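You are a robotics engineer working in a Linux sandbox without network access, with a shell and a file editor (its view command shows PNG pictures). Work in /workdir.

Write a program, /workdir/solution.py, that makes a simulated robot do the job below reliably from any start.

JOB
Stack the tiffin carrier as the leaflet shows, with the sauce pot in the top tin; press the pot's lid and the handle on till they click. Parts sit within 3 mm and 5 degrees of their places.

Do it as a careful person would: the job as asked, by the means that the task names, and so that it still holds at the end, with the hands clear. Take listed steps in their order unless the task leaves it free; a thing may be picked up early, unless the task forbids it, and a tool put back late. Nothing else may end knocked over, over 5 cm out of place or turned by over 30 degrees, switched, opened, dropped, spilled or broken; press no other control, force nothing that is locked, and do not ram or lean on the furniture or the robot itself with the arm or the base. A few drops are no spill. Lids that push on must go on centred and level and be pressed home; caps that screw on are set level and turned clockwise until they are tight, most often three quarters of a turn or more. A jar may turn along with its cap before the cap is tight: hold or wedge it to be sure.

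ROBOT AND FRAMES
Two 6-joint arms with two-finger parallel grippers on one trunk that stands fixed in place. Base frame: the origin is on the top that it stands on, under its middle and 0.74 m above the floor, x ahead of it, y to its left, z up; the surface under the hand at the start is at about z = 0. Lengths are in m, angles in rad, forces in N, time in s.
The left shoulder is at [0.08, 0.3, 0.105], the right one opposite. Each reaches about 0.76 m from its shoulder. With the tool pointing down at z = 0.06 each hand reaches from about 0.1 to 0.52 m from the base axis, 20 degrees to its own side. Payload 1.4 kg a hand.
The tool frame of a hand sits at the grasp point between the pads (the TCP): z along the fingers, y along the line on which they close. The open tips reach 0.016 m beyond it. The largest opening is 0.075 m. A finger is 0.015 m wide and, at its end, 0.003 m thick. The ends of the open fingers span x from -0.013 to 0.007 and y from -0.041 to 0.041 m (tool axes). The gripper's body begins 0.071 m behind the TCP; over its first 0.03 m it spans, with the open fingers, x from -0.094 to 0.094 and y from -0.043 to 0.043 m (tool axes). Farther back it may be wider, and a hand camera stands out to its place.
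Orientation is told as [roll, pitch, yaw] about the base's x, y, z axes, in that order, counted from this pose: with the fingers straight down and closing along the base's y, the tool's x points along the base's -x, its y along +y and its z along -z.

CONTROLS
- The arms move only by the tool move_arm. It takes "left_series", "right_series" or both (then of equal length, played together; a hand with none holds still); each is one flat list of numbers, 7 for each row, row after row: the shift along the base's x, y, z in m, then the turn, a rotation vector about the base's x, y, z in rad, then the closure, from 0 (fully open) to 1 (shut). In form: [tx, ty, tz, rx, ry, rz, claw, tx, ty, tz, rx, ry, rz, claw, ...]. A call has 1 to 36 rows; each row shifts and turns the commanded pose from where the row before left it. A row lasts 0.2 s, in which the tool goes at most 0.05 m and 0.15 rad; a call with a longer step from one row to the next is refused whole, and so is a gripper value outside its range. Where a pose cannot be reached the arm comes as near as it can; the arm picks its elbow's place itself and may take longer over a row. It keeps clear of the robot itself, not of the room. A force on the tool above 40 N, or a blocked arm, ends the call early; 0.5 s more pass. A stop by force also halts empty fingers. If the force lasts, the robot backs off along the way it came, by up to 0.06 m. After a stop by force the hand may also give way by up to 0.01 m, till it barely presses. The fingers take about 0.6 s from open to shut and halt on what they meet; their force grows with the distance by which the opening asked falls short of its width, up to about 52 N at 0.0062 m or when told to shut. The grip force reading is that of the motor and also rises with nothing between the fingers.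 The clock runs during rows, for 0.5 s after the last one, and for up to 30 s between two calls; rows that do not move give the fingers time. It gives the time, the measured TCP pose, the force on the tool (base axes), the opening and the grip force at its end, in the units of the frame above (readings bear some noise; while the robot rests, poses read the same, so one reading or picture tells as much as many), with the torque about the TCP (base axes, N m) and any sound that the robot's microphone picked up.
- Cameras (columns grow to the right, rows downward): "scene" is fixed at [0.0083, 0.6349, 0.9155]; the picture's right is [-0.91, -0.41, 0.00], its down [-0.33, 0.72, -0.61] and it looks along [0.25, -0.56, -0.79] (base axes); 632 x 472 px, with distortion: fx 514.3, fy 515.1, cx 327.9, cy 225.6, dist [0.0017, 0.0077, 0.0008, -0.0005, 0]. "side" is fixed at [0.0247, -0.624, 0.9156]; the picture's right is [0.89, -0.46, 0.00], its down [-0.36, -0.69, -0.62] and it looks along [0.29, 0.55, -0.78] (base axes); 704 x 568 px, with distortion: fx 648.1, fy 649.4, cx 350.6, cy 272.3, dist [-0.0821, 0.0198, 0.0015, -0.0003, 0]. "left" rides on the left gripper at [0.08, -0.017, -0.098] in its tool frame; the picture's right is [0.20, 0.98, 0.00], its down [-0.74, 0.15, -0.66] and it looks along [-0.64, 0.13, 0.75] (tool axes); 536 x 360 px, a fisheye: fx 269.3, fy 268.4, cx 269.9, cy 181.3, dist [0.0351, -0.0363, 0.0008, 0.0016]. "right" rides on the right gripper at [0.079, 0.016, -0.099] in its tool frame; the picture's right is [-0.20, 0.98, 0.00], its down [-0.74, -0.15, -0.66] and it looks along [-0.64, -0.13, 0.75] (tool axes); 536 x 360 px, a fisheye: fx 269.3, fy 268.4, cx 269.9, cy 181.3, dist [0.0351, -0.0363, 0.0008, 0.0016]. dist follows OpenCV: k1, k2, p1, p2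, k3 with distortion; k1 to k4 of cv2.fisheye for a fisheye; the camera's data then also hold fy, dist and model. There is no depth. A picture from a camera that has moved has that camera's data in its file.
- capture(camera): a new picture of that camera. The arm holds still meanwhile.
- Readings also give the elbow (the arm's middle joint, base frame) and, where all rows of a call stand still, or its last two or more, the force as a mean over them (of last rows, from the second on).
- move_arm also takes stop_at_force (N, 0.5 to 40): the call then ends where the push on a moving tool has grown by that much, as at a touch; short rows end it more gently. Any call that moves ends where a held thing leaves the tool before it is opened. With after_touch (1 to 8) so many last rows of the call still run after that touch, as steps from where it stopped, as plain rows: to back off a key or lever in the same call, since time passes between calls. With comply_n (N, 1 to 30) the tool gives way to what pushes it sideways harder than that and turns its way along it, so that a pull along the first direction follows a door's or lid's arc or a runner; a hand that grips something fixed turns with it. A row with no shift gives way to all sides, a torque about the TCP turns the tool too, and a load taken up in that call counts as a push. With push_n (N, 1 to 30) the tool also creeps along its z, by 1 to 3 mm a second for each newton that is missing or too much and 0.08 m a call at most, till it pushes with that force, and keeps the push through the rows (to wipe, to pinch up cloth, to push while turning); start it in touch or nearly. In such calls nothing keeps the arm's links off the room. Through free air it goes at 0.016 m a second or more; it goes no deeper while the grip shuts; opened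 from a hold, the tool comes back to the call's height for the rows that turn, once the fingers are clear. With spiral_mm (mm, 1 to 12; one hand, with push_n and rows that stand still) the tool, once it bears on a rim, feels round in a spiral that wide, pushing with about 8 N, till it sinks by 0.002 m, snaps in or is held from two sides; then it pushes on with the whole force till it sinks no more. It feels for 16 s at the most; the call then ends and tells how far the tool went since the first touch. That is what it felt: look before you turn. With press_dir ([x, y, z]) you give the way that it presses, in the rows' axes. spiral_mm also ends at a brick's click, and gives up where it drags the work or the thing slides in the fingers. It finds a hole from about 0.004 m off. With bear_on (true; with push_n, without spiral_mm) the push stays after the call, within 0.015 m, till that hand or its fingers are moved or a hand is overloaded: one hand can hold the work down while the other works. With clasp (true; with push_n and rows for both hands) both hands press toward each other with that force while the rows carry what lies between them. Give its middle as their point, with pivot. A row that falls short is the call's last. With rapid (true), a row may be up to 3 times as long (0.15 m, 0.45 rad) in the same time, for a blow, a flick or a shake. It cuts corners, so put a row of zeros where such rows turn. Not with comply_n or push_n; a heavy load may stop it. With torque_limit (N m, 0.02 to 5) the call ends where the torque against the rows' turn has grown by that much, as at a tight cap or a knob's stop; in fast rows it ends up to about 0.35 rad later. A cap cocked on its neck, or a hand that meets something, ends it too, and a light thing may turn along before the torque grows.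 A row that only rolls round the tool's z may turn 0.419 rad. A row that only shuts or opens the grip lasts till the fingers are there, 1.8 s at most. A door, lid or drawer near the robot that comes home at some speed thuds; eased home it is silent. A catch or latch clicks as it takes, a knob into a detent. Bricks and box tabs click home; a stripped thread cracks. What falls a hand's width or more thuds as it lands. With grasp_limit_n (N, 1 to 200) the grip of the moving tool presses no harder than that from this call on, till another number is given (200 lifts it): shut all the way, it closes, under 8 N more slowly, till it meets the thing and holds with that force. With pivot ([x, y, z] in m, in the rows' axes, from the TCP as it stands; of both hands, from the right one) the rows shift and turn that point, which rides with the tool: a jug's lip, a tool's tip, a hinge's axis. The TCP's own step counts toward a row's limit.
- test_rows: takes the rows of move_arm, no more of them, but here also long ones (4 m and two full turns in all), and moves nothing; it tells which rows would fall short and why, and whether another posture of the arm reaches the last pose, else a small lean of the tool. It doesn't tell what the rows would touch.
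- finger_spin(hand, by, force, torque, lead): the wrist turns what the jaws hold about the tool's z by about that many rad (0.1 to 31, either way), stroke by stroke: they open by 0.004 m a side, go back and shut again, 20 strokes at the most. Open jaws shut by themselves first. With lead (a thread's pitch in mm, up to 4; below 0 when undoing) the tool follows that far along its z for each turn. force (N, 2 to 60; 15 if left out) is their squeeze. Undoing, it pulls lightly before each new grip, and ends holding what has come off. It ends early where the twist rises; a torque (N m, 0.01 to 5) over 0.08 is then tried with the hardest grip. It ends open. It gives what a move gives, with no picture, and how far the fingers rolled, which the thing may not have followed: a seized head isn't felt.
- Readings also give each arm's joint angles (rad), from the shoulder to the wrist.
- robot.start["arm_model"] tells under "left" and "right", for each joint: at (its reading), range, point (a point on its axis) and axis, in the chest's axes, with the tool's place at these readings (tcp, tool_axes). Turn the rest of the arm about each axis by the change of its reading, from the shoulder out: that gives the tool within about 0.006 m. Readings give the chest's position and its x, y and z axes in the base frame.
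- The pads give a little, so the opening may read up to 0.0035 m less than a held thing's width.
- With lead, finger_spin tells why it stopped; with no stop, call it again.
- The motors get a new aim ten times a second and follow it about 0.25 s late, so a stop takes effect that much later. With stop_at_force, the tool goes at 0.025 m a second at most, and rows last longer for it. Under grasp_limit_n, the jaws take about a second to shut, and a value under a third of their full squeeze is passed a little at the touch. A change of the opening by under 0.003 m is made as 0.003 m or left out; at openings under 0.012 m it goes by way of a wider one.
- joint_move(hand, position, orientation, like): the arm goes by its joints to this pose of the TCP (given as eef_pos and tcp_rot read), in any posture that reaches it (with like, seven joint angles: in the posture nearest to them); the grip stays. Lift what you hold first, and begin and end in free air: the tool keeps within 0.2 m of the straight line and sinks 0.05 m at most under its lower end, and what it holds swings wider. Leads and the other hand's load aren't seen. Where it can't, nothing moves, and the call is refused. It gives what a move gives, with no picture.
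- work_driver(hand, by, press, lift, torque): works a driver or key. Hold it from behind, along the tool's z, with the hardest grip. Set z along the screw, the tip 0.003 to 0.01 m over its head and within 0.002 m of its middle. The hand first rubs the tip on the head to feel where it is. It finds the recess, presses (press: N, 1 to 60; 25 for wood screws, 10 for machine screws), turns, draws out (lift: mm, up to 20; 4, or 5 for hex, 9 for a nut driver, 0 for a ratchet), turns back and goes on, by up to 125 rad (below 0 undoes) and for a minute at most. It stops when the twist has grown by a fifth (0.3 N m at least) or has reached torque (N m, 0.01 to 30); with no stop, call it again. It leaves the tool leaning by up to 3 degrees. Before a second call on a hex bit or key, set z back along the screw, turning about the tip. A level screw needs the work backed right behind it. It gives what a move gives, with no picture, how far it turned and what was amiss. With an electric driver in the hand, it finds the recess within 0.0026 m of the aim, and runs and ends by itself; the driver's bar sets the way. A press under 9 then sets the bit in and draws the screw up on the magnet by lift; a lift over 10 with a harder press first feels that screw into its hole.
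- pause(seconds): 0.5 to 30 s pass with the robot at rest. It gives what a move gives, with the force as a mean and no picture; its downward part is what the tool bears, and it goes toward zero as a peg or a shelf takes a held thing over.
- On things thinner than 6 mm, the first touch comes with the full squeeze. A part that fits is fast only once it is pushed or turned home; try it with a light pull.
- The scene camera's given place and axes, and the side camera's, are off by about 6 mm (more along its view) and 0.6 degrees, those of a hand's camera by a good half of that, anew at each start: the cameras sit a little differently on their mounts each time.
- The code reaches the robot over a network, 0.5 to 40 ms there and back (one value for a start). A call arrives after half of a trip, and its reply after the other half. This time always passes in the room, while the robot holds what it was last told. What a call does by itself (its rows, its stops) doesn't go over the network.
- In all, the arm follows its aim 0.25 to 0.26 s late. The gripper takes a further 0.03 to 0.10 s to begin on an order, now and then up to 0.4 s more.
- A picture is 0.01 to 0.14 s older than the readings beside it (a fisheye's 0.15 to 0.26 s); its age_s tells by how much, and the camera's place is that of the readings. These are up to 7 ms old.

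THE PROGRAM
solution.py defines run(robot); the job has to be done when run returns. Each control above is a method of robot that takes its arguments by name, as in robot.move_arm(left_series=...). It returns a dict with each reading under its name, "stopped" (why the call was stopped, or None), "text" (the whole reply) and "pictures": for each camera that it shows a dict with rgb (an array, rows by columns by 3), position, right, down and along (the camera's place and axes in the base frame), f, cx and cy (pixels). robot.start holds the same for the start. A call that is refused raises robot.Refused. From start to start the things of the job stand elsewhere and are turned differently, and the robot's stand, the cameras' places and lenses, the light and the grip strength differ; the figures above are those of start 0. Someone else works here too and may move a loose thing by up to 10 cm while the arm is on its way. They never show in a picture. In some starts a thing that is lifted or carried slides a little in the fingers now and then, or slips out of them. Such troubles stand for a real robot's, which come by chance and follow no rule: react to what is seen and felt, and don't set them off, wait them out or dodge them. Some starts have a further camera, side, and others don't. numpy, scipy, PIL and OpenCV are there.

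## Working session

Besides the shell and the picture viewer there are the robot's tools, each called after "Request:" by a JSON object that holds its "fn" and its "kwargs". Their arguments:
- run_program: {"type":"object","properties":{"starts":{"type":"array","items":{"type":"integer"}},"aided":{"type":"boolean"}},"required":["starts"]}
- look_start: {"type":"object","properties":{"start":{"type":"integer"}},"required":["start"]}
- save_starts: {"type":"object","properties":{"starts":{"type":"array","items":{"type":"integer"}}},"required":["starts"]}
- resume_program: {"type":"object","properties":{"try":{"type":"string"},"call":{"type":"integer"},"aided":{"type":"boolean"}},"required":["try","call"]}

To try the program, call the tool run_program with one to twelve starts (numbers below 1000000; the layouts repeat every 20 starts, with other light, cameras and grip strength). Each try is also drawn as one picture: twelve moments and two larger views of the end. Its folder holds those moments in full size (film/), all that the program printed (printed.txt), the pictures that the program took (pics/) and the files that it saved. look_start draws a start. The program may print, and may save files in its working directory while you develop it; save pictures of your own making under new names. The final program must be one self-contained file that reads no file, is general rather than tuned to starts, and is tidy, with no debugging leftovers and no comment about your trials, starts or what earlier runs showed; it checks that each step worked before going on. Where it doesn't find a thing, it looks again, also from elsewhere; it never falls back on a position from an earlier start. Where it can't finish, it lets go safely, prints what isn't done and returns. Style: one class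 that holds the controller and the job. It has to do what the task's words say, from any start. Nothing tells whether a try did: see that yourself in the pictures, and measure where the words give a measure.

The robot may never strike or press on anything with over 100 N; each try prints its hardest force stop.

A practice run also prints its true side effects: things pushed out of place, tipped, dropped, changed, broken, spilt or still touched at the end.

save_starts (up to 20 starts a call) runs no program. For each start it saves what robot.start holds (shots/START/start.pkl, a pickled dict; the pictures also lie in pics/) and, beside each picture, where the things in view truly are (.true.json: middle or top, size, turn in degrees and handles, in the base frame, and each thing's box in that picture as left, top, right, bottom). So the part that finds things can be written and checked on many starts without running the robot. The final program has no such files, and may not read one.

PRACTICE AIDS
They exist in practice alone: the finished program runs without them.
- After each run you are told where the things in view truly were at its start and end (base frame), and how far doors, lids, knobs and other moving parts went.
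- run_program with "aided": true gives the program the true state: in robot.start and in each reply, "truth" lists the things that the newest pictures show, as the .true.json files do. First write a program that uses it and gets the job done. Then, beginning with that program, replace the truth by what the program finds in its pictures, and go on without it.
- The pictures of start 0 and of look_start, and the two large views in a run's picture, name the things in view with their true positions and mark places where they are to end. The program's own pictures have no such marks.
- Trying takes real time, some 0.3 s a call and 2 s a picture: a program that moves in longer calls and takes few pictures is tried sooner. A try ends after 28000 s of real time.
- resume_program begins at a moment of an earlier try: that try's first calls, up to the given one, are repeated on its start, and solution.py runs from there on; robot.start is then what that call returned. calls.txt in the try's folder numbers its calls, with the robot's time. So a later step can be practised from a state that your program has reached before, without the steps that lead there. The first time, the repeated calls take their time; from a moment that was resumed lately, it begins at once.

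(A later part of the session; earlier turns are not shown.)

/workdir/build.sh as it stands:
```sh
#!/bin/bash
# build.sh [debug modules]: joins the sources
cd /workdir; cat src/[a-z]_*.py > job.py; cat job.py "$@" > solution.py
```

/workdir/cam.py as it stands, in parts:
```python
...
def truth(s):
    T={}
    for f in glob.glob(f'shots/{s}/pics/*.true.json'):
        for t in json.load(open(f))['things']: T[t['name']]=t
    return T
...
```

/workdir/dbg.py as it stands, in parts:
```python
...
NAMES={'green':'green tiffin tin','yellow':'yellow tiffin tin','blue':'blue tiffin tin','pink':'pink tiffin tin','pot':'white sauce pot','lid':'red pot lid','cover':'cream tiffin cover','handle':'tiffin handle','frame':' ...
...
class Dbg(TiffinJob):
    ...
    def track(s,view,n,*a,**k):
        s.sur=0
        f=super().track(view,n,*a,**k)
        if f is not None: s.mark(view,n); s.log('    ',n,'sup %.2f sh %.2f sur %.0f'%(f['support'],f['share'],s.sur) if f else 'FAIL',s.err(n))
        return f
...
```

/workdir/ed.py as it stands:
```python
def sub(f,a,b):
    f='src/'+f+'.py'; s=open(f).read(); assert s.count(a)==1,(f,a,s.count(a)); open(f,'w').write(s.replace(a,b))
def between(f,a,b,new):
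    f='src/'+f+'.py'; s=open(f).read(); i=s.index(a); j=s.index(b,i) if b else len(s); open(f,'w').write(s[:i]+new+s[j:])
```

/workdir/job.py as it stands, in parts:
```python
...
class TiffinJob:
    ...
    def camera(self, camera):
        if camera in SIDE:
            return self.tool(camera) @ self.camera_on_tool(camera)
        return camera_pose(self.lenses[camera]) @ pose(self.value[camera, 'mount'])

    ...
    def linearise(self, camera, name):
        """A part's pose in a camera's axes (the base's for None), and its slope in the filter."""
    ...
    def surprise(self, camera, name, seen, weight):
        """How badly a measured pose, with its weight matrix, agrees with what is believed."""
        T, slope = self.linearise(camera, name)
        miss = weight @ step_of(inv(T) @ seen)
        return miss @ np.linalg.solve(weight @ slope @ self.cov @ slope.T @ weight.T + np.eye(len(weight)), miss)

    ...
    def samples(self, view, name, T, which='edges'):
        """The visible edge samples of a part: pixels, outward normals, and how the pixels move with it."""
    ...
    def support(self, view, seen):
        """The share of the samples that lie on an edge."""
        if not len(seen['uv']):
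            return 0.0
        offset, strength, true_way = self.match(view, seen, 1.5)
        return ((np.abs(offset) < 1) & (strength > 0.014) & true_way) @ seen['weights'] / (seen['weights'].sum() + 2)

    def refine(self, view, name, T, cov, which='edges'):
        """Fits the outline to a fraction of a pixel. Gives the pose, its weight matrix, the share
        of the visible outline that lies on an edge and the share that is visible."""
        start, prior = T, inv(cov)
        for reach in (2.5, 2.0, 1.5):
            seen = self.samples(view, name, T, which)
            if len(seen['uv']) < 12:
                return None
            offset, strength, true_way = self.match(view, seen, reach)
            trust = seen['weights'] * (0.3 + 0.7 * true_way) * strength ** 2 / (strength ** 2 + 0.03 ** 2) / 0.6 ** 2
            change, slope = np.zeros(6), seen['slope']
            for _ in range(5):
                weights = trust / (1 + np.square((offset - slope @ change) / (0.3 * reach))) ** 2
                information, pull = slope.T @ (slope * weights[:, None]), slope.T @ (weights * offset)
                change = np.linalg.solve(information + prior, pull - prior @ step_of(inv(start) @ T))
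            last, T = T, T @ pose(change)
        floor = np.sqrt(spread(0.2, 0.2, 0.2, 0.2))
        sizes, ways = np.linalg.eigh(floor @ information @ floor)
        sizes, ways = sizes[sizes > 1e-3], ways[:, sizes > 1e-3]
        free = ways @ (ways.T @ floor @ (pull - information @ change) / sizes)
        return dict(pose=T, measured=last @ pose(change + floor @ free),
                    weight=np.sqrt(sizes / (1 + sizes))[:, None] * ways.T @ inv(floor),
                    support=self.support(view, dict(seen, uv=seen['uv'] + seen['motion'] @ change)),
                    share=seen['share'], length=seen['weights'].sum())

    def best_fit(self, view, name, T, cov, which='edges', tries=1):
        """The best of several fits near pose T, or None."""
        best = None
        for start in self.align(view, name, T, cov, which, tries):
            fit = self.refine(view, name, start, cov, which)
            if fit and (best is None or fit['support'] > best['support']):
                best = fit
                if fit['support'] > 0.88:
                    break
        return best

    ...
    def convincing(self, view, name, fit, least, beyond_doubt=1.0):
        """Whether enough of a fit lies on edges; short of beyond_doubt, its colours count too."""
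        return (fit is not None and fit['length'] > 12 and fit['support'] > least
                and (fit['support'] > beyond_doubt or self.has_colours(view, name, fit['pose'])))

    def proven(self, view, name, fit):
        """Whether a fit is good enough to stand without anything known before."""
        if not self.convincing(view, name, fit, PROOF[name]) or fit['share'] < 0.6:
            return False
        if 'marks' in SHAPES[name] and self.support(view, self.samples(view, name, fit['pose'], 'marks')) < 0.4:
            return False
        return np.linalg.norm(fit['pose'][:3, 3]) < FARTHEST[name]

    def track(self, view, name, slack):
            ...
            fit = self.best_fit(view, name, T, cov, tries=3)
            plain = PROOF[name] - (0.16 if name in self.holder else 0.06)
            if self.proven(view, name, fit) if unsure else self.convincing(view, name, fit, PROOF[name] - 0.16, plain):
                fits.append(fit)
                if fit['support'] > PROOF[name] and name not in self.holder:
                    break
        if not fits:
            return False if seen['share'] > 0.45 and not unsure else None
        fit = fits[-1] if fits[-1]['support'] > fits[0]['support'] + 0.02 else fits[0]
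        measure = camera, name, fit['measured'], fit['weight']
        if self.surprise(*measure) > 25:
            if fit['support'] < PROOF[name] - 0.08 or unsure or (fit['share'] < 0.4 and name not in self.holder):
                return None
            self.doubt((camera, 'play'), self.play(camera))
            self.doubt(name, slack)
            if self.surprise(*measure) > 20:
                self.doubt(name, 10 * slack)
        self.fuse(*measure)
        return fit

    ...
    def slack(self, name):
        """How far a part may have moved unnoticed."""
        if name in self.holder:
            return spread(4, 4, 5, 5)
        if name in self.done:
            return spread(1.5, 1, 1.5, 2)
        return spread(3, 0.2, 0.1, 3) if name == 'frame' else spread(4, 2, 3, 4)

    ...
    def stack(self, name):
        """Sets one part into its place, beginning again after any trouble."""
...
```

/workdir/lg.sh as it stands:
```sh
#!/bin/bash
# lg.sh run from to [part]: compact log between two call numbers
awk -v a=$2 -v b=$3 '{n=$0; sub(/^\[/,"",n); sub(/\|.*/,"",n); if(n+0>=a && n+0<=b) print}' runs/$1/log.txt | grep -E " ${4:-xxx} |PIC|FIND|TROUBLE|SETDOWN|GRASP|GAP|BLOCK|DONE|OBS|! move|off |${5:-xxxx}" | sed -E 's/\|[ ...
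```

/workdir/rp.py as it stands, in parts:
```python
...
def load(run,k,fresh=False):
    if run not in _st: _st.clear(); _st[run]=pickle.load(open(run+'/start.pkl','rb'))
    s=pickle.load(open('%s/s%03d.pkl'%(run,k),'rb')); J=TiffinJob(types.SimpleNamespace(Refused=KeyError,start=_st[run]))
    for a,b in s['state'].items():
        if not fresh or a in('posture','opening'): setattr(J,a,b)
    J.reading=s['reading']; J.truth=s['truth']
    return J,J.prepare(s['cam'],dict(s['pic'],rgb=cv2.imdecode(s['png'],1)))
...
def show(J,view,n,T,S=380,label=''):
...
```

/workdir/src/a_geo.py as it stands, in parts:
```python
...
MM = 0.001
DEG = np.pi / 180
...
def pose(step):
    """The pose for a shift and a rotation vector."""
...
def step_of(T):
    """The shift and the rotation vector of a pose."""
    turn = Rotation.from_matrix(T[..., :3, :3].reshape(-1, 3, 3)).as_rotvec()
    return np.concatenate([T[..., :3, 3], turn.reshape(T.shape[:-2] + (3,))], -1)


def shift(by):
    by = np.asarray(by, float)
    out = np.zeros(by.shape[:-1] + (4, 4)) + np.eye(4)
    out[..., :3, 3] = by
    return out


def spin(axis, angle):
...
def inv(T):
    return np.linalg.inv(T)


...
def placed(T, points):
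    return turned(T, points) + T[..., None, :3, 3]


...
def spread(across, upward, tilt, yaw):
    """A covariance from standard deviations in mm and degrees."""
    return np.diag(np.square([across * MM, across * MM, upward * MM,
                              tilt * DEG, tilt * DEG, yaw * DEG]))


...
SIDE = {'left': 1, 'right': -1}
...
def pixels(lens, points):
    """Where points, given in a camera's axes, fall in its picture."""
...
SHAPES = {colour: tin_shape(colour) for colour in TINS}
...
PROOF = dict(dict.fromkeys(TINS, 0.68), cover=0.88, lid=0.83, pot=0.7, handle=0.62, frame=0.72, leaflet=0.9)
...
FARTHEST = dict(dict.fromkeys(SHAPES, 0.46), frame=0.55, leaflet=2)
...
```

```bash
cd /workdir && W=120 ./lg.sh 026_start367 150 222 yellow "frame|green" | head -70; echo; W=130 ./lg.sh 026_start366 40 86 green | head -20;  echo; W=130 ./lg.sh 026_start373 50 116 green | head -24
```

```text
[153] PIC 34 left [153] green sup 0.79 sh 0.68 sur 0 e[-4.9 -6.3 -0.6] y-0.6 t0/0
[153] frame sup 0.72 sh 0.72 sur 2 e[-4.7 -5.8 -0.5] y-0.5 t0/0
[154] PIC 35 right [154] green sup 0.86 sh 0.60 sur 7 e[-4.9 -6.2 -1.1] y-0.9 t1/0
[154] off green h0: 1.1 -0.6 t0.6 ([0.406, 0.101, 0.035], -90.0, 0) ([0.405, 0.1, 0.113], -90.0)
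[154] DONE green ([0.406, 0.101, 0.035], -90.0, 0, [0.012, 0.057])
[154] FIND yellow
[162] PIC 36 left [162] yellow sup 0.82 sh 0.72 sur 6 e[-2.6 -6.3 -1.1] y-0.6 t0/0
[162] GRASP yellow left take 0.90 both 0.75 lean 33
[167] PIC 37 left [167] yellow sup 0.84 sh 0.74 sur 9 e[-2.5 -6.3 -1. ] y-0.4 t0/0
[171] PIC 38 left [171] yellow sup 0.89 sh 0.69 sur 3 e[-2.6 -6.3 -1. ] y-0.4 t0/0
[177] GAP 0.0023 force 50 [ 1.1 0.3 -0.1]
[181] PIC 39 left [181] yellow sup 0.77 sh 0.61 sur 2 e[-2.3 -5. -0. ] y-0.1 t4/3
[187] OBS ['right', 'left']
[191] PIC 40 right [191] yellow sup 0.82 sh 0.52 sur 3 e[-4.8 -7.7 -0.3] y-0.3 t1/1
[191] green sup 0.82 sh 0.73 sur 1 e[-5.1 -7. -0.4] y-0.2 t0/0
[191] frame sup 0.78 sh 0.74 sur 6 e[-4.3 -5.9 -0.5] y-0.3 t0/0
[192] PIC 41 left [192] yellow sup 0.77 sh 0.61 sur 1 e[-4.5 -6.8 0.1] y-0.3 t1/1
[202] PIC 42 right [202] yellow sup 0.85 sh 0.68 sur 4 e[-4.2 -5.3 -0.2] y-0.4 t0/0
[202] green sup 0.84 sh 0.73 sur 1 e[-4.5 -6.3 0.3] y-0.3 t0/0
[202] frame sup 0.80 sh 0.57 sur 4 e[-4.3 -5.9 -0.5] y-0.3 t0/0
[203] PIC 43 left [203] yellow sup 0.76 sh 0.61 sur 0 e[-4.3 -5.1 -0.1] y-0.4 t0/0
[203] off yellow h143: 1.2 -0.6 t0.4 [ 1.4 0.5 -3.1] ([0.404, 0.099, 0.218], 90.0, 0) ([0.405, 0.1, 0.113], -90.0)
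[210] PIC 44 right [210] yellow sup 0.84 sh 0.66 sur 1 e[-4.5 -6. 0.2] y-0.3 t0/0
[210] green sup 0.83 sh 0.73 sur 0 e[-4.3 -6.2 0.5] y-0.3 t0/0
[210] frame sup 0.78 sh 0.52 sur 2 e[-4.3 -6.1 -0.5] y-0.2 t0/0
[211] PIC 45 left [211] yellow sup 0.74 sh 0.59 sur 0 e[-4.5 -5.9 0.2] y-0.3 t0/0
[211] off yellow h129: 1.5 -0.4 t0.1 [-0.6 -1. -2.7] ([0.406, 0.101, 0.204], 90.0, 0) ([0.405, 0.1, 0.113], -90.0)
[214] PIC 46 right [214] yellow sup 0.84 sh 0.56 sur 2 e[-4.4 -6. -0.4] y-0.1 t0/0
[214] green sup 0.82 sh 0.71 sur 1 e[-4.2 -6.6 0.6] y-0.2 t0/0
[214] frame sup 0.72 sh 0.48 sur 0 e[-4.2 -6.4 -0.5] y-0.2 t0/0
[215] PIC 47 left [215] yellow sup 0.74 sh 0.58 sur 491 e[-4.5 -5.9 0.7] y-10.7 t0/0
[215] off yellow h98: 13.1 0.2 t0.3 [ 0.4 0.1 -0.9] ([0.406, 0.1, 0.173], 90.0, 0) ([0.405, 0.1, 0.113], -90.0)
[215] TROUBLE 'the yellow tin sticks on the rods')
[215] off yellow h0: 13.1 98.2 t0.3 [ 0.4 0.1 -0.9] ([0.406, 0.1, 0.173], 90.0, 0) ([0.405, 0.1, 0.113], -90.0)

[41] PIC 11 right [41] NEW green sup 0.85 sh 0.83 e[-9.6 -4.7 1.5] y-0.7 t8/8
[41] FIND green
[45] PIC 12 right [45] green sup 0.80 sh 0.81 sur 5 e[-9.6 -5.1 1.9] y-0.8 t8/8
[45] GRASP green right take 0.94 both 0.56 lean 42
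[50] PIC 13 right [50] green sup 0.86 sh 0.74 sur 2 e[-9.8 -5.1 1.7] y-0.7 t8/8
[53] PIC 14 right [53] green sup 0.86 sh 0.74 sur 2 e[-9.5 -4.9 1.7] y-0.6 t8/8
[66] GAP 0.0036 force 54 [ 2. 0.2 -0.5]
[70] PIC 15 right [70] green sup 0.72 sh 0.62 sur 5 e[-9.4 -5. 3.3] y-0.1 t12/11
[72] OBS ['left', 'right']
[81] PIC 16 left [81] green sup 0.68 sh 0.57 sur 9 e[-9.8 0.2 1.7] y0.1 t0/1
[82] PIC 17 right [82] green sup 0.72 sh 0.62 sur 9 e[-9.5 -0.1 0.2] y0.1 t0/1
[85] TROUBLE 'the green part has turned in the fingers')
[86] PIC 18 right [86] green sup 0.76 sh 0.62 sur 4 e[-9.8 -0.6 -1.4] y-0.0 t0/0
[86] SETDOWN
[86] GRASP green left take 0.92 both 0.92 lean 36
[86] GRASP green left take 0.98 both 0.89 lean 45
[86] GRASP green right take 0.55 both 0.55 lean 42
[86] GRASP green left take 0.98 both 0.97 lean 33
[86] GRASP green left take 0.98 both 0.97 lean 36
[86] GRASP green left take 0.97 both 0.97 lean 39

[50] PIC 10 right [50] green sup 0.84 sh 0.58 sur 2 e[-5.7 -1. -0.3] y0.3 t0/0
[56] PIC 11 left [60] PIC 12 scene [61] PIC 13 side [64] PIC 14 left [64] FIND green
[70] PIC 15 right [70] green sup 0.77 sh 0.82 sur 16 e[-6.1 -1.1 -0.8] y0.2 t0/0
[70] GRASP green right take 0.99 both 0.98 lean 36
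[75] PIC 16 right [75] green sup 0.81 sh 0.74 sur 2 e[-5.8 -0.9 -0.8] y0.2 t0/0
[80] PIC 17 right [80] green sup 0.82 sh 0.72 sur 2 e[-5.8 -0.9 -0.8] y0.1 t0/0
[85] GAP 0.0043 force 52 [-1.1 -0.8 0.5]
[88] PIC 18 right [88] green sup 0.78 sh 0.62 sur 10 e[-5.2 -1.2 0.8] y-0.7 t4/4
[90] OBS ['left', 'right']
[95] PIC 19 left [95] green sup 0.90 sh 0.73 sur 161 e[-4.8 1.6 1.5] y0.2 t3/3
[96] PIC 20 right [96] green sup 0.80 sh 0.62 sur 3 e[-4.8 0.7 0.1] y0.0 t3/3
[110] PIC 21 left [110] green sup 0.78 sh 0.72 sur 3 e[-4.8 1.4 -0.5] y-0.3 t0/0
[111] PIC 22 right [111] green sup 0.81 sh 0.62 sur 2 e[-4.5 1.4 -0.9] y-0.2 t0/0
[111] off green h184: 1.8 -1.6 t0.1 [ 0.6 0.6 -2.5] ([0.404, 0.051, 0.218], -89.0, 0) ([0.405, 0.05, 0.113], -90.0)
[111] TROUBLE 'the green part has turned in the fingers')
[111] off green h0: 1.8 182.4 t0.1 [ 0.6 0.6 -2.5] ([0.404, 0.051, 0.218], -89.0, 0) ([0.405, 0.05, 0.113], -90.0)
[116] PIC 23 right [116] green sup 0.84 sh 0.62 sur 2 e[-5. 0.6 -0.9] y-0.1 t0/0
[116] SETDOWN
[116] GRASP green right take 0.99 both 0.97 lean 36
[116] GRASP green right take 0.93 both 0.93 lean 39
[116] GRASP green right take 0.92 both 0.92 lean 39
[116] GRASP green right take 0.98 both 0.98 lean 39
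[116] GRASP green right take 0.91 both 0.91 lean 42
[116] GRASP green right take 0.93 both 0.93 lean 39
```

```bash
cd /workdir && export OMP_NUM_THREADS=1 && cat > t5.py <<'E'
from rp import *
J,v=load('runs/026_start367',47); n='yellow'
T,slope=J.linearise('left',n); near=2*slope@J.cov@slope.T+spread(.7,.7,.7,.7); ims=[]
for i in range(6):
  for cov in (near,near+J.slack(n)):
    f=J.best_fit(v,n,T,cov,tries=3); s=J.surprise('left',n,f['measured'],f['weight'])
    print('%.3f sur %.0f'%(f['support'],s),(step_of(inv(T)@f['pose'])/[MM,MM,MM,DEG,DEG,DEG]).round(1),'marks %.2f'%J.support(v,J.samples(v,n,f['pose'],'marks')))
    if not ims or (s>100 and len(ims)<2): ims.append(show(J,v,n,f['pose'],800))
cv2.imwrite('v/m.png',np.hstack(ims)[...,::-1])
E
python t5.py; echo; grep -h -E "(green|yellow|blue|pink|pot|lid|cover|handle|frame) sup.* sur [0-9]{3,}" runs/02[56]*/log.txt | cut -c1-90 | head -50
```

```text
0.700 sur 0 [-0.1 -0.  -0.1  0.   0.1 -0.1] marks 0.69
0.700 sur 0 [-0.1 -0.  -0.1  0.1  0.1 -0.1] marks 0.69
0.693 sur 1 [-0.1 -0.  -0.1  0.1  0.1 -0.2] marks 0.69
0.700 sur 0 [-0.1 -0.  -0.1  0.1  0.1 -0.1] marks 0.69
0.693 sur 1 [-0.1 -0.  -0.1  0.1  0.1 -0.2] marks 0.69
0.687 sur 0 [-0.1 -0.  -0.1  0.   0.1 -0.1] marks 0.69
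0.687 sur 0 [-0.1 -0.  -0.1  0.   0.1 -0.1] marks 0.69
0.700 sur 0 [-0.1 -0.  -0.1  0.1  0.1 -0.1] marks 0.69
0.687 sur 0 [-0.1 -0.  -0.1  0.   0.1 -0.1] marks 0.69
0.700 sur 0 [-0.1 -0.  -0.1  0.1  0.1 -0.1] marks 0.69
0.693 sur 0 [-0.1 -0.1 -0.1  0.   0.1 -0.1] marks 0.69
0.706 sur 0 [-0.1 -0.  -0.1  0.1  0.1 -0.1] marks 0.69

[516|981]      pot sup 0.81 sh 0.60 sur 222 e[ 0.7  1.7 -3.9] t0/1
[371|771]      pink sup 0.83 sh 0.58 sur 169 e[ 2.3 -2.7 -2. ] y-0.1 t4/3
[128|306]      green sup 0.72 sh 0.55 sur 498 e[2.3 6.8 0.7] y-0.7 t5/6
[384|854]      yellow sup 0.74 sh 0.59 sur 161 e[ 6.1  2.5 -0.3] y-0.2 t3/2
[558|1126]      blue sup 0.79 sh 0.57 sur 101 e[ 4.7  4.7 -2. ] y-2.1 t4/3
[778|1542]      lid sup 0.88 sh 1.00 sur 261 e[-0.7  3.5 -2. ] t2/0
[32|104]      handle sup 0.69 sh 0.69 sur 501 e[5.6 7.1 5.5] y-0.3 t109/95
[43|124]      handle sup 0.80 sh 0.65 sur 617 e[17.6  6.  -6.7] y-0.8 t95/95
[70|188]      green sup 0.75 sh 0.67 sur 118 e[ 9.   3.8 -1.8] y-0.8 t1/2
[90|215]      green sup 0.80 sh 0.66 sur 120 e[ 8.7  4.5 -1.2] y-0.9 t1/0
[98|187]      green sup 0.77 sh 0.62 sur 351 e[12.  -0.9  0.2] y-0.6 t3/2
[387|721]      pink sup 0.76 sh 0.62 sur 209 e[13.1 -1.8 -3.1] y0.3 t4/3
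[215|429]      yellow sup 0.74 sh 0.58 sur 491 e[-4.5 -5.9  0.7] y-10.7 t0/0
[233|465]      yellow sup 0.77 sh 0.61 sur 410 e[-3.7 -6.   0.3] y0.5 t0/0
[236|476]      green sup 0.75 sh 0.73 sur 440 e[-5.7 -8.   0.3] y-1.0 t1/0
[236|476]      frame sup 0.77 sh 0.59 sur 643 e[-4.2 -6.7 -0.5] y-0.3 t0/0
[278|559]      green sup 0.71 sh 0.50 sur 125 e[-4.  -8.2  0.8] y-0.1 t1/0
[95|196]      green sup 0.90 sh 0.73 sur 161 e[-4.8  1.6  1.5] y0.2 t3/3
```

View /workdir/v/m.png

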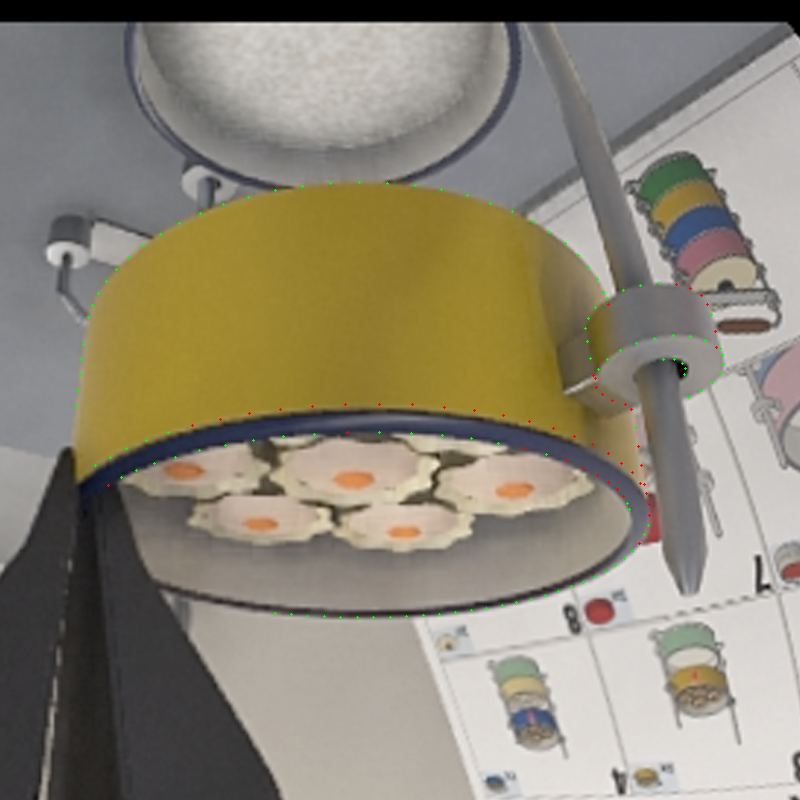

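```bash
cd /workdir && export OMP_NUM_THREADS=1 && cat > t5.py <<'E'
from rp import *
J,v=load('runs/026_start367',47); n='yellow'
T,slope=J.linearise('left',n); near=2*slope@J.cov@slope.T+spread(.7,.7,.7,.7); ims=[]
for a in (0,-11,-10,-9,9,10,11):
    f=J.best_fit(v,n,T@spin('z',a*DEG),near,tries=3); s=J.surprise('left',n,f['measured'],f['weight'])
    print(a,'%.3f sur %.0f'%(f['support'],s),(step_of(inv(T)@f['pose'])/[MM,MM,MM,DEG,DEG,DEG]).round(1),'marks %.2f body %.2f len %.0f'%(*[J.support(v,J.samples(v,n,f['pose'],w)) for w in ('marks','body')],f['length']))
    if a in (-10,10): ims.append(show(J,v,n,f['pose'],800))
cv2.imwrite('v/m.png',np.hstack(ims)[...,::-1])
E
python t5.py
```

```text
0 0.700 sur 0 [-0.1 -0.  -0.1  0.   0.1 -0.1] marks 0.69 body 0.69 len 232
-11 0.656 sur 523 [  0.   -0.   -0.   -0.1  -0.3 -10.9] marks 0.16 body 0.78 len 229
-10 0.681 sur 474 [  0.1   0.2   0.2   0.2  -0.3 -10.8] marks 0.19 body 0.80 len 229
-9 0.680 sur 584 [  0.1  -0.   -0.   -0.1  -0.3 -10.4] marks 0.16 body 0.81 len 232
9 0.601 sur 839 [-0.1 -0.  -0.  -0.1 -0.2  8.8] marks 0.09 body 0.80 len 244
10 0.564 sur 1128 [-0.1 -0.  -0.1 -0.1 -0.2 10.4] marks 0.16 body 0.73 len 245
11 0.605 sur 1496 [-0.1 -0.1 -0.1 -0.2 -0.2 11.8] marks 0.13 body 0.80 len 250
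```

View /workdir/v/m.png

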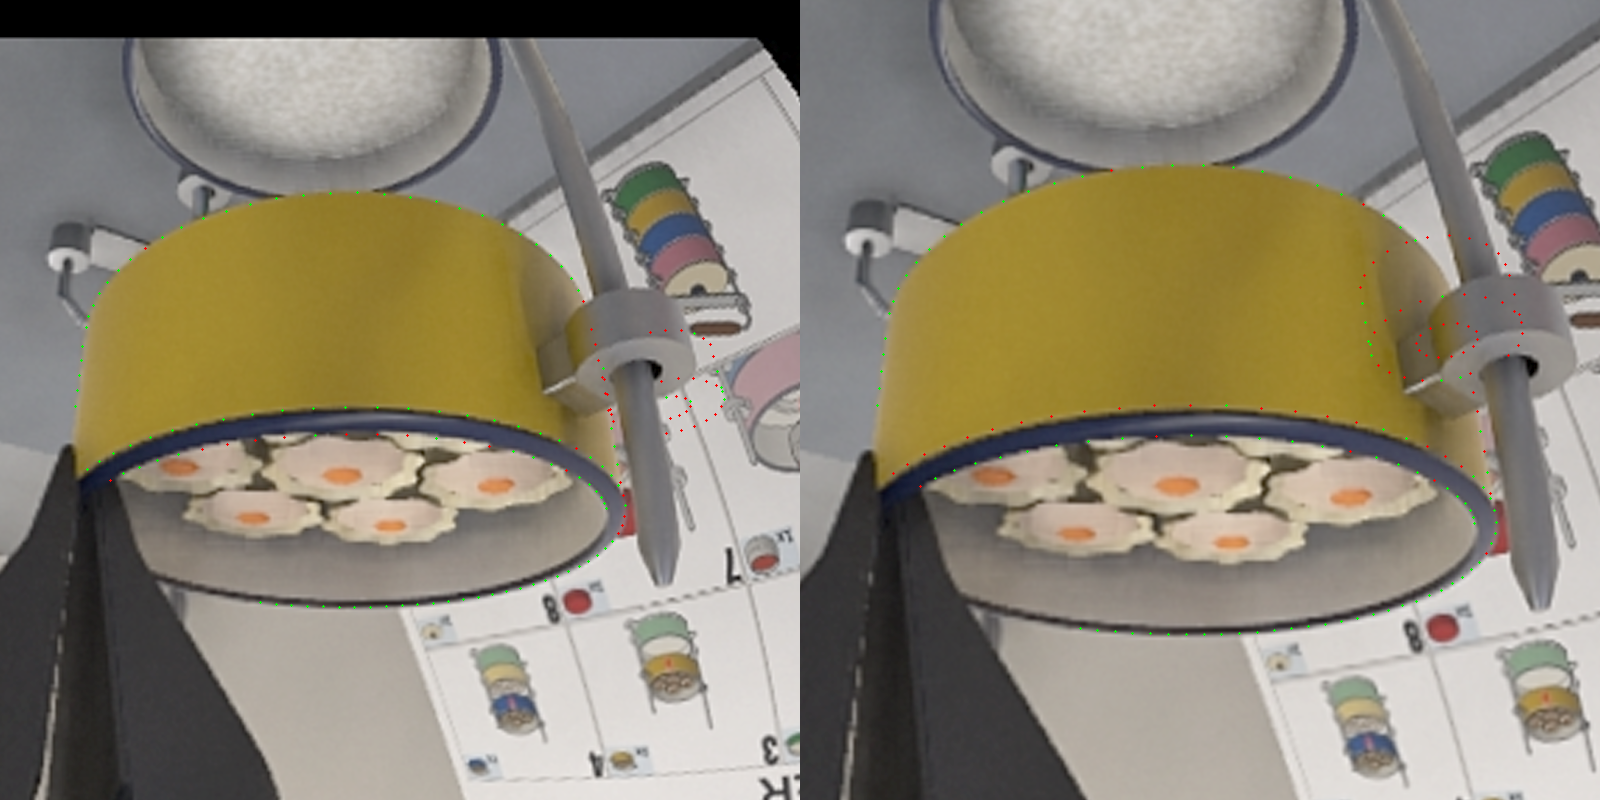

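```bash
cd /workdir && export OMP_NUM_THREADS=1 && cp -r src src_026 && cat > e10.py <<'E'
from ed import *
sub('b_see','''    def refine(self, view, name, T, cov, which='edges'):
''','''    def marks_support(self, view, name, T):
        """The support of the edges that tell how a part is turned; middling where they are hidden."""
        if 'marks' not in SHAPES[name]:
            return 1.0
        seen = self.samples(view, name, T, 'marks')
        return self.support(view, seen) if seen['weights'].sum() > 4 else 0.35

    def refine(self, view, name, T, cov, which='edges'):
''')
sub('b_see','''        return dict(pose=T, measured=last @ pose(change + floor @ free),
                    weight=np.sqrt(sizes / (1 + sizes))[:, None] * ways.T @ inv(floor),
                    support=self.support(view, dict(seen, uv=seen['uv'] + seen['motion'] @ change)),
                    share=seen['share'], length=seen['weights'].sum())
''','''        support = self.support(view, dict(seen, uv=seen['uv'] + seen['motion'] @ change))
        marks = self.marks_support(view, name, T) if which == 'edges' else 1.0
        return dict(pose=T, measured=last @ pose(change + floor @ free),
                    weight=np.sqrt(sizes / (1 + sizes))[:, None] * ways.T @ inv(floor),
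                    support=support, marks=marks, merit=support + 0.25 * marks,
                    share=seen['share'], length=seen['weights'].sum())
''')
sub('b_see',"fit['support'] > best['support']","fit['merit'] > best['merit']")
sub('b_see','''        if not self.convincing(view, name, fit, PROOF[name]) or fit['share'] < 0.6:
            return False
        if 'marks' in SHAPES[name] and self.support(view, self.samples(view, name, fit['pose'], 'marks')) < 0.4:
            return False
        return np.linalg.norm(fit['pose'][:3, 3]) < FARTHEST[name]
''','''        return (self.convincing(view, name, fit, PROOF[name]) and fit['share'] > 0.6 and fit['marks'] > 0.4
                and np.linalg.norm(fit['pose'][:3, 3]) < FARTHEST[name])
''')
sub('b_see',"fits[-1]['support'] > fits[0]['support'] + 0.02","fits[-1]['merit'] > fits[0]['merit'] + 0.025")
sub('b_see','''            if fit['support'] < PROOF[name] - 0.08 or unsure or (fit['share'] < 0.4 and name not in self.holder):
                return None
''','''            weak = fit['support'] < PROOF[name] - 0.08 or fit['marks'] < 0.28
            if weak or unsure or (fit['share'] < 0.4 and name not in self.holder):
                return None
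''')
E
python e10.py; sed -i "s/'sup %.2f sh %.2f sur %.0f'%(f\['support'\],/'sup %.2f m%.2f sh %.2f sur %.0f'%(f['support'],f['marks'],/" dbg.py; ./build.sh dbg.py x1.py; cat > t6.py <<'E'
from rp import *
import collections
res=collections.defaultdict(list)
for run in sorted(glob.glob('runs/026*'))[int(sys.argv[1])::2]:
    for k in range(14,100,3):
        J,v=load(run,k)
        if v['camera'] not in SIDE: continue
        for n in list(J.holder)+['frame']+J.done[-1:]:
            if 'marks' not in SHAPES[n]: continue
            f=J.track(v,n,J.slack(n))
            kind=('own' if J.holder[n]==v['camera'] else 'obs') if n in J.holder else 'frame' if n=='frame' else 'done'
            if f: res[kind].append(f['marks'])
            elif f is False: print(run,k,n,'FAIL')
for k,a in res.items(): print(k,len(a),np.percentile(a,[0,2,10,50,90]).round(2))
E
(python t6.py 0 & python t6.py 1; wait)
```

```text
runs/026_start373 98 frame FAIL
own 66 [0.51 0.54 0.63 0.72 0.79]
frame 114 [0.58 0.59 0.61 0.78 0.91]
obs 53 [0.46 0.5  0.53 0.67 0.79]
done 78 [0.17 0.24 0.39 0.59 0.7 ]
obs 57 [0.35 0.47 0.56 0.71 0.8 ]
frame 102 [0.52 0.55 0.62 0.74 0.88]
own 68 [0.5  0.59 0.64 0.73 0.81]
done 82 [0.18 0.26 0.39 0.59 0.72]
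```

View /workdir/runs/026_start367/film.png

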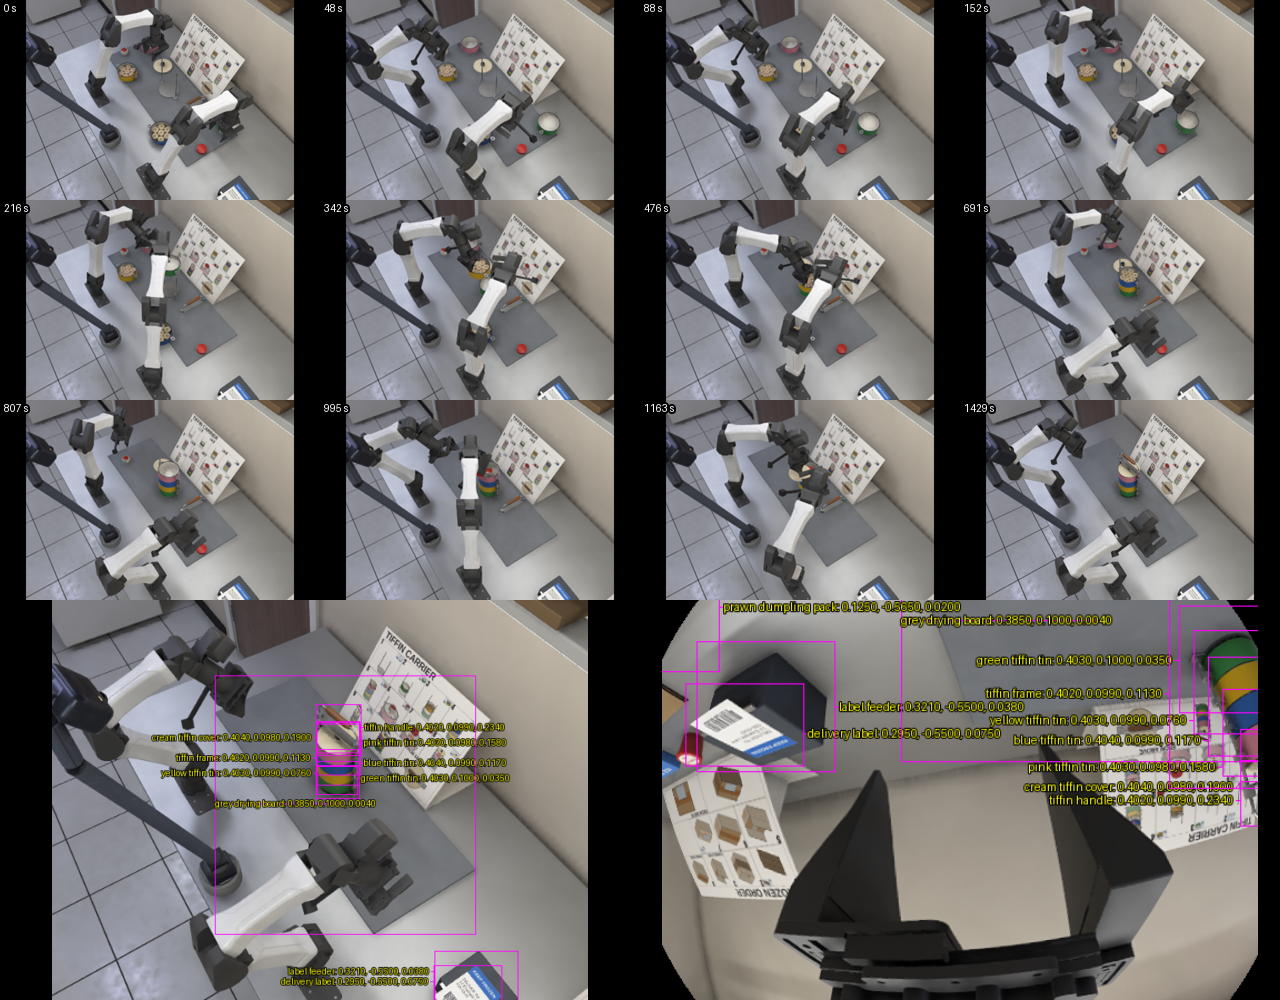

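```bash
cd /workdir && ./build.sh && cat > lint.py <<'E'
import ast,re,collections
s=open('solution.py').read(); t=ast.parse(s)
names=[n.name for n in ast.walk(t) if isinstance(n,ast.FunctionDef)]+[x.id for n in t.body if isinstance(n,ast.Assign) for g in n.targets for x in ast.walk(g) if isinstance(x,ast.Name)]
for n in set(names):
    if len(re.findall(r'\b%s\b'%n,s))<2: print('unused',n)
for a in set(re.findall(r'self\.(\w+)',s)):
    if len(re.findall(r'\b%s\b'%a,s))<2: print('unused attr',a)
print([n.name for n in ast.walk(t) if isinstance(n,ast.FunctionDef) and not ast.get_docstring(n)])
print(len(s.splitlines()),max(map(len,s.splitlines())), 'truth' in s, 'open(' in s)
E
python lint.py
```

```text
unused ROD_TOP
unused __init__
unused run
['shift', 'spin', 'inv', 'turned', 'placed', 'unit', 'tilt_of', 'yaw_of', 'arm_root', 'tool_at', 'in_picture', 'camera_pose', 'circle', 'box', 'drum', 'depth_outside', 'hoop', 'bar', 'top_patch', 'wall_patch', 'tin_shape', 'handle_shape', 'frame_shape', 'leaflet_shape', 'upright_grasps', 'toppled', 'run', '__init__', 'doubt', 'play', 'read_tool', 'gap', 'root_error', 'camera_on_tool', 'camera', 'known', 'nudge', 'snap', 'painted', 'hidden_by', 'hidden_by_arm', 'held', 'share_seen', 'settle', 'wrench', 'set_fingers', 'park', 'scan_from_afar', 'grips', 'release', 'next_part', 'seated', 'relative', 'draw', 'via', 'sight', 'sight']
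1869 120 False False
```

```bash
cd /workdir && export OMP_NUM_THREADS=1 && cat > t7.py <<'E'
from ptest import *
import os
ims=[]
for run in sorted(glob.glob('runs/02[456]*')):
    lay=int(run.split('start')[1])%20
    if lay in [l for l,_ in ims]: continue
    import rp
    best=None
    for k in range(1,14):
        J,v=rp.load(run,k)
        if v['camera'] in SIDE: continue
        t=J.truth.get(NAMES['leaflet'])
        if not t: continue
        T=shift(t['centre'])@spin('z',t['yaw']*DEG+np.pi/2)@shift(-np.array([96.5,0,128])*MM)
        a,b=np.meshgrid(np.linspace(1,-1,450),np.linspace(1,0,320))
        P=np.stack([150*b,210*a,260*b],-1)*MM
        uv=pixels(v,placed(inv(J.camera(v['camera']))@T,P.reshape(-1,3))).reshape(320,450,2).astype(np.float32)
        best=cv2.remap(v['rgb'],uv,None,cv2.INTER_CUBIC)
        if v['camera']=='side': break
    if best is not None:
        cv2.putText(best,run[-3:],(2,14),0,.5,(255,0,0),2); ims.append((lay,best))
ims=[i for _,i in sorted(ims,key=lambda x:x[0])]; print(len(ims)); ims+= [ims[0]*0]*(20-len(ims))
cv2.imwrite('v/m.png',np.vstack([np.hstack(ims[i:i+4]) for i in range(0,20,4)])[...,::-1])
E
python t7.py
```

```text
16
```

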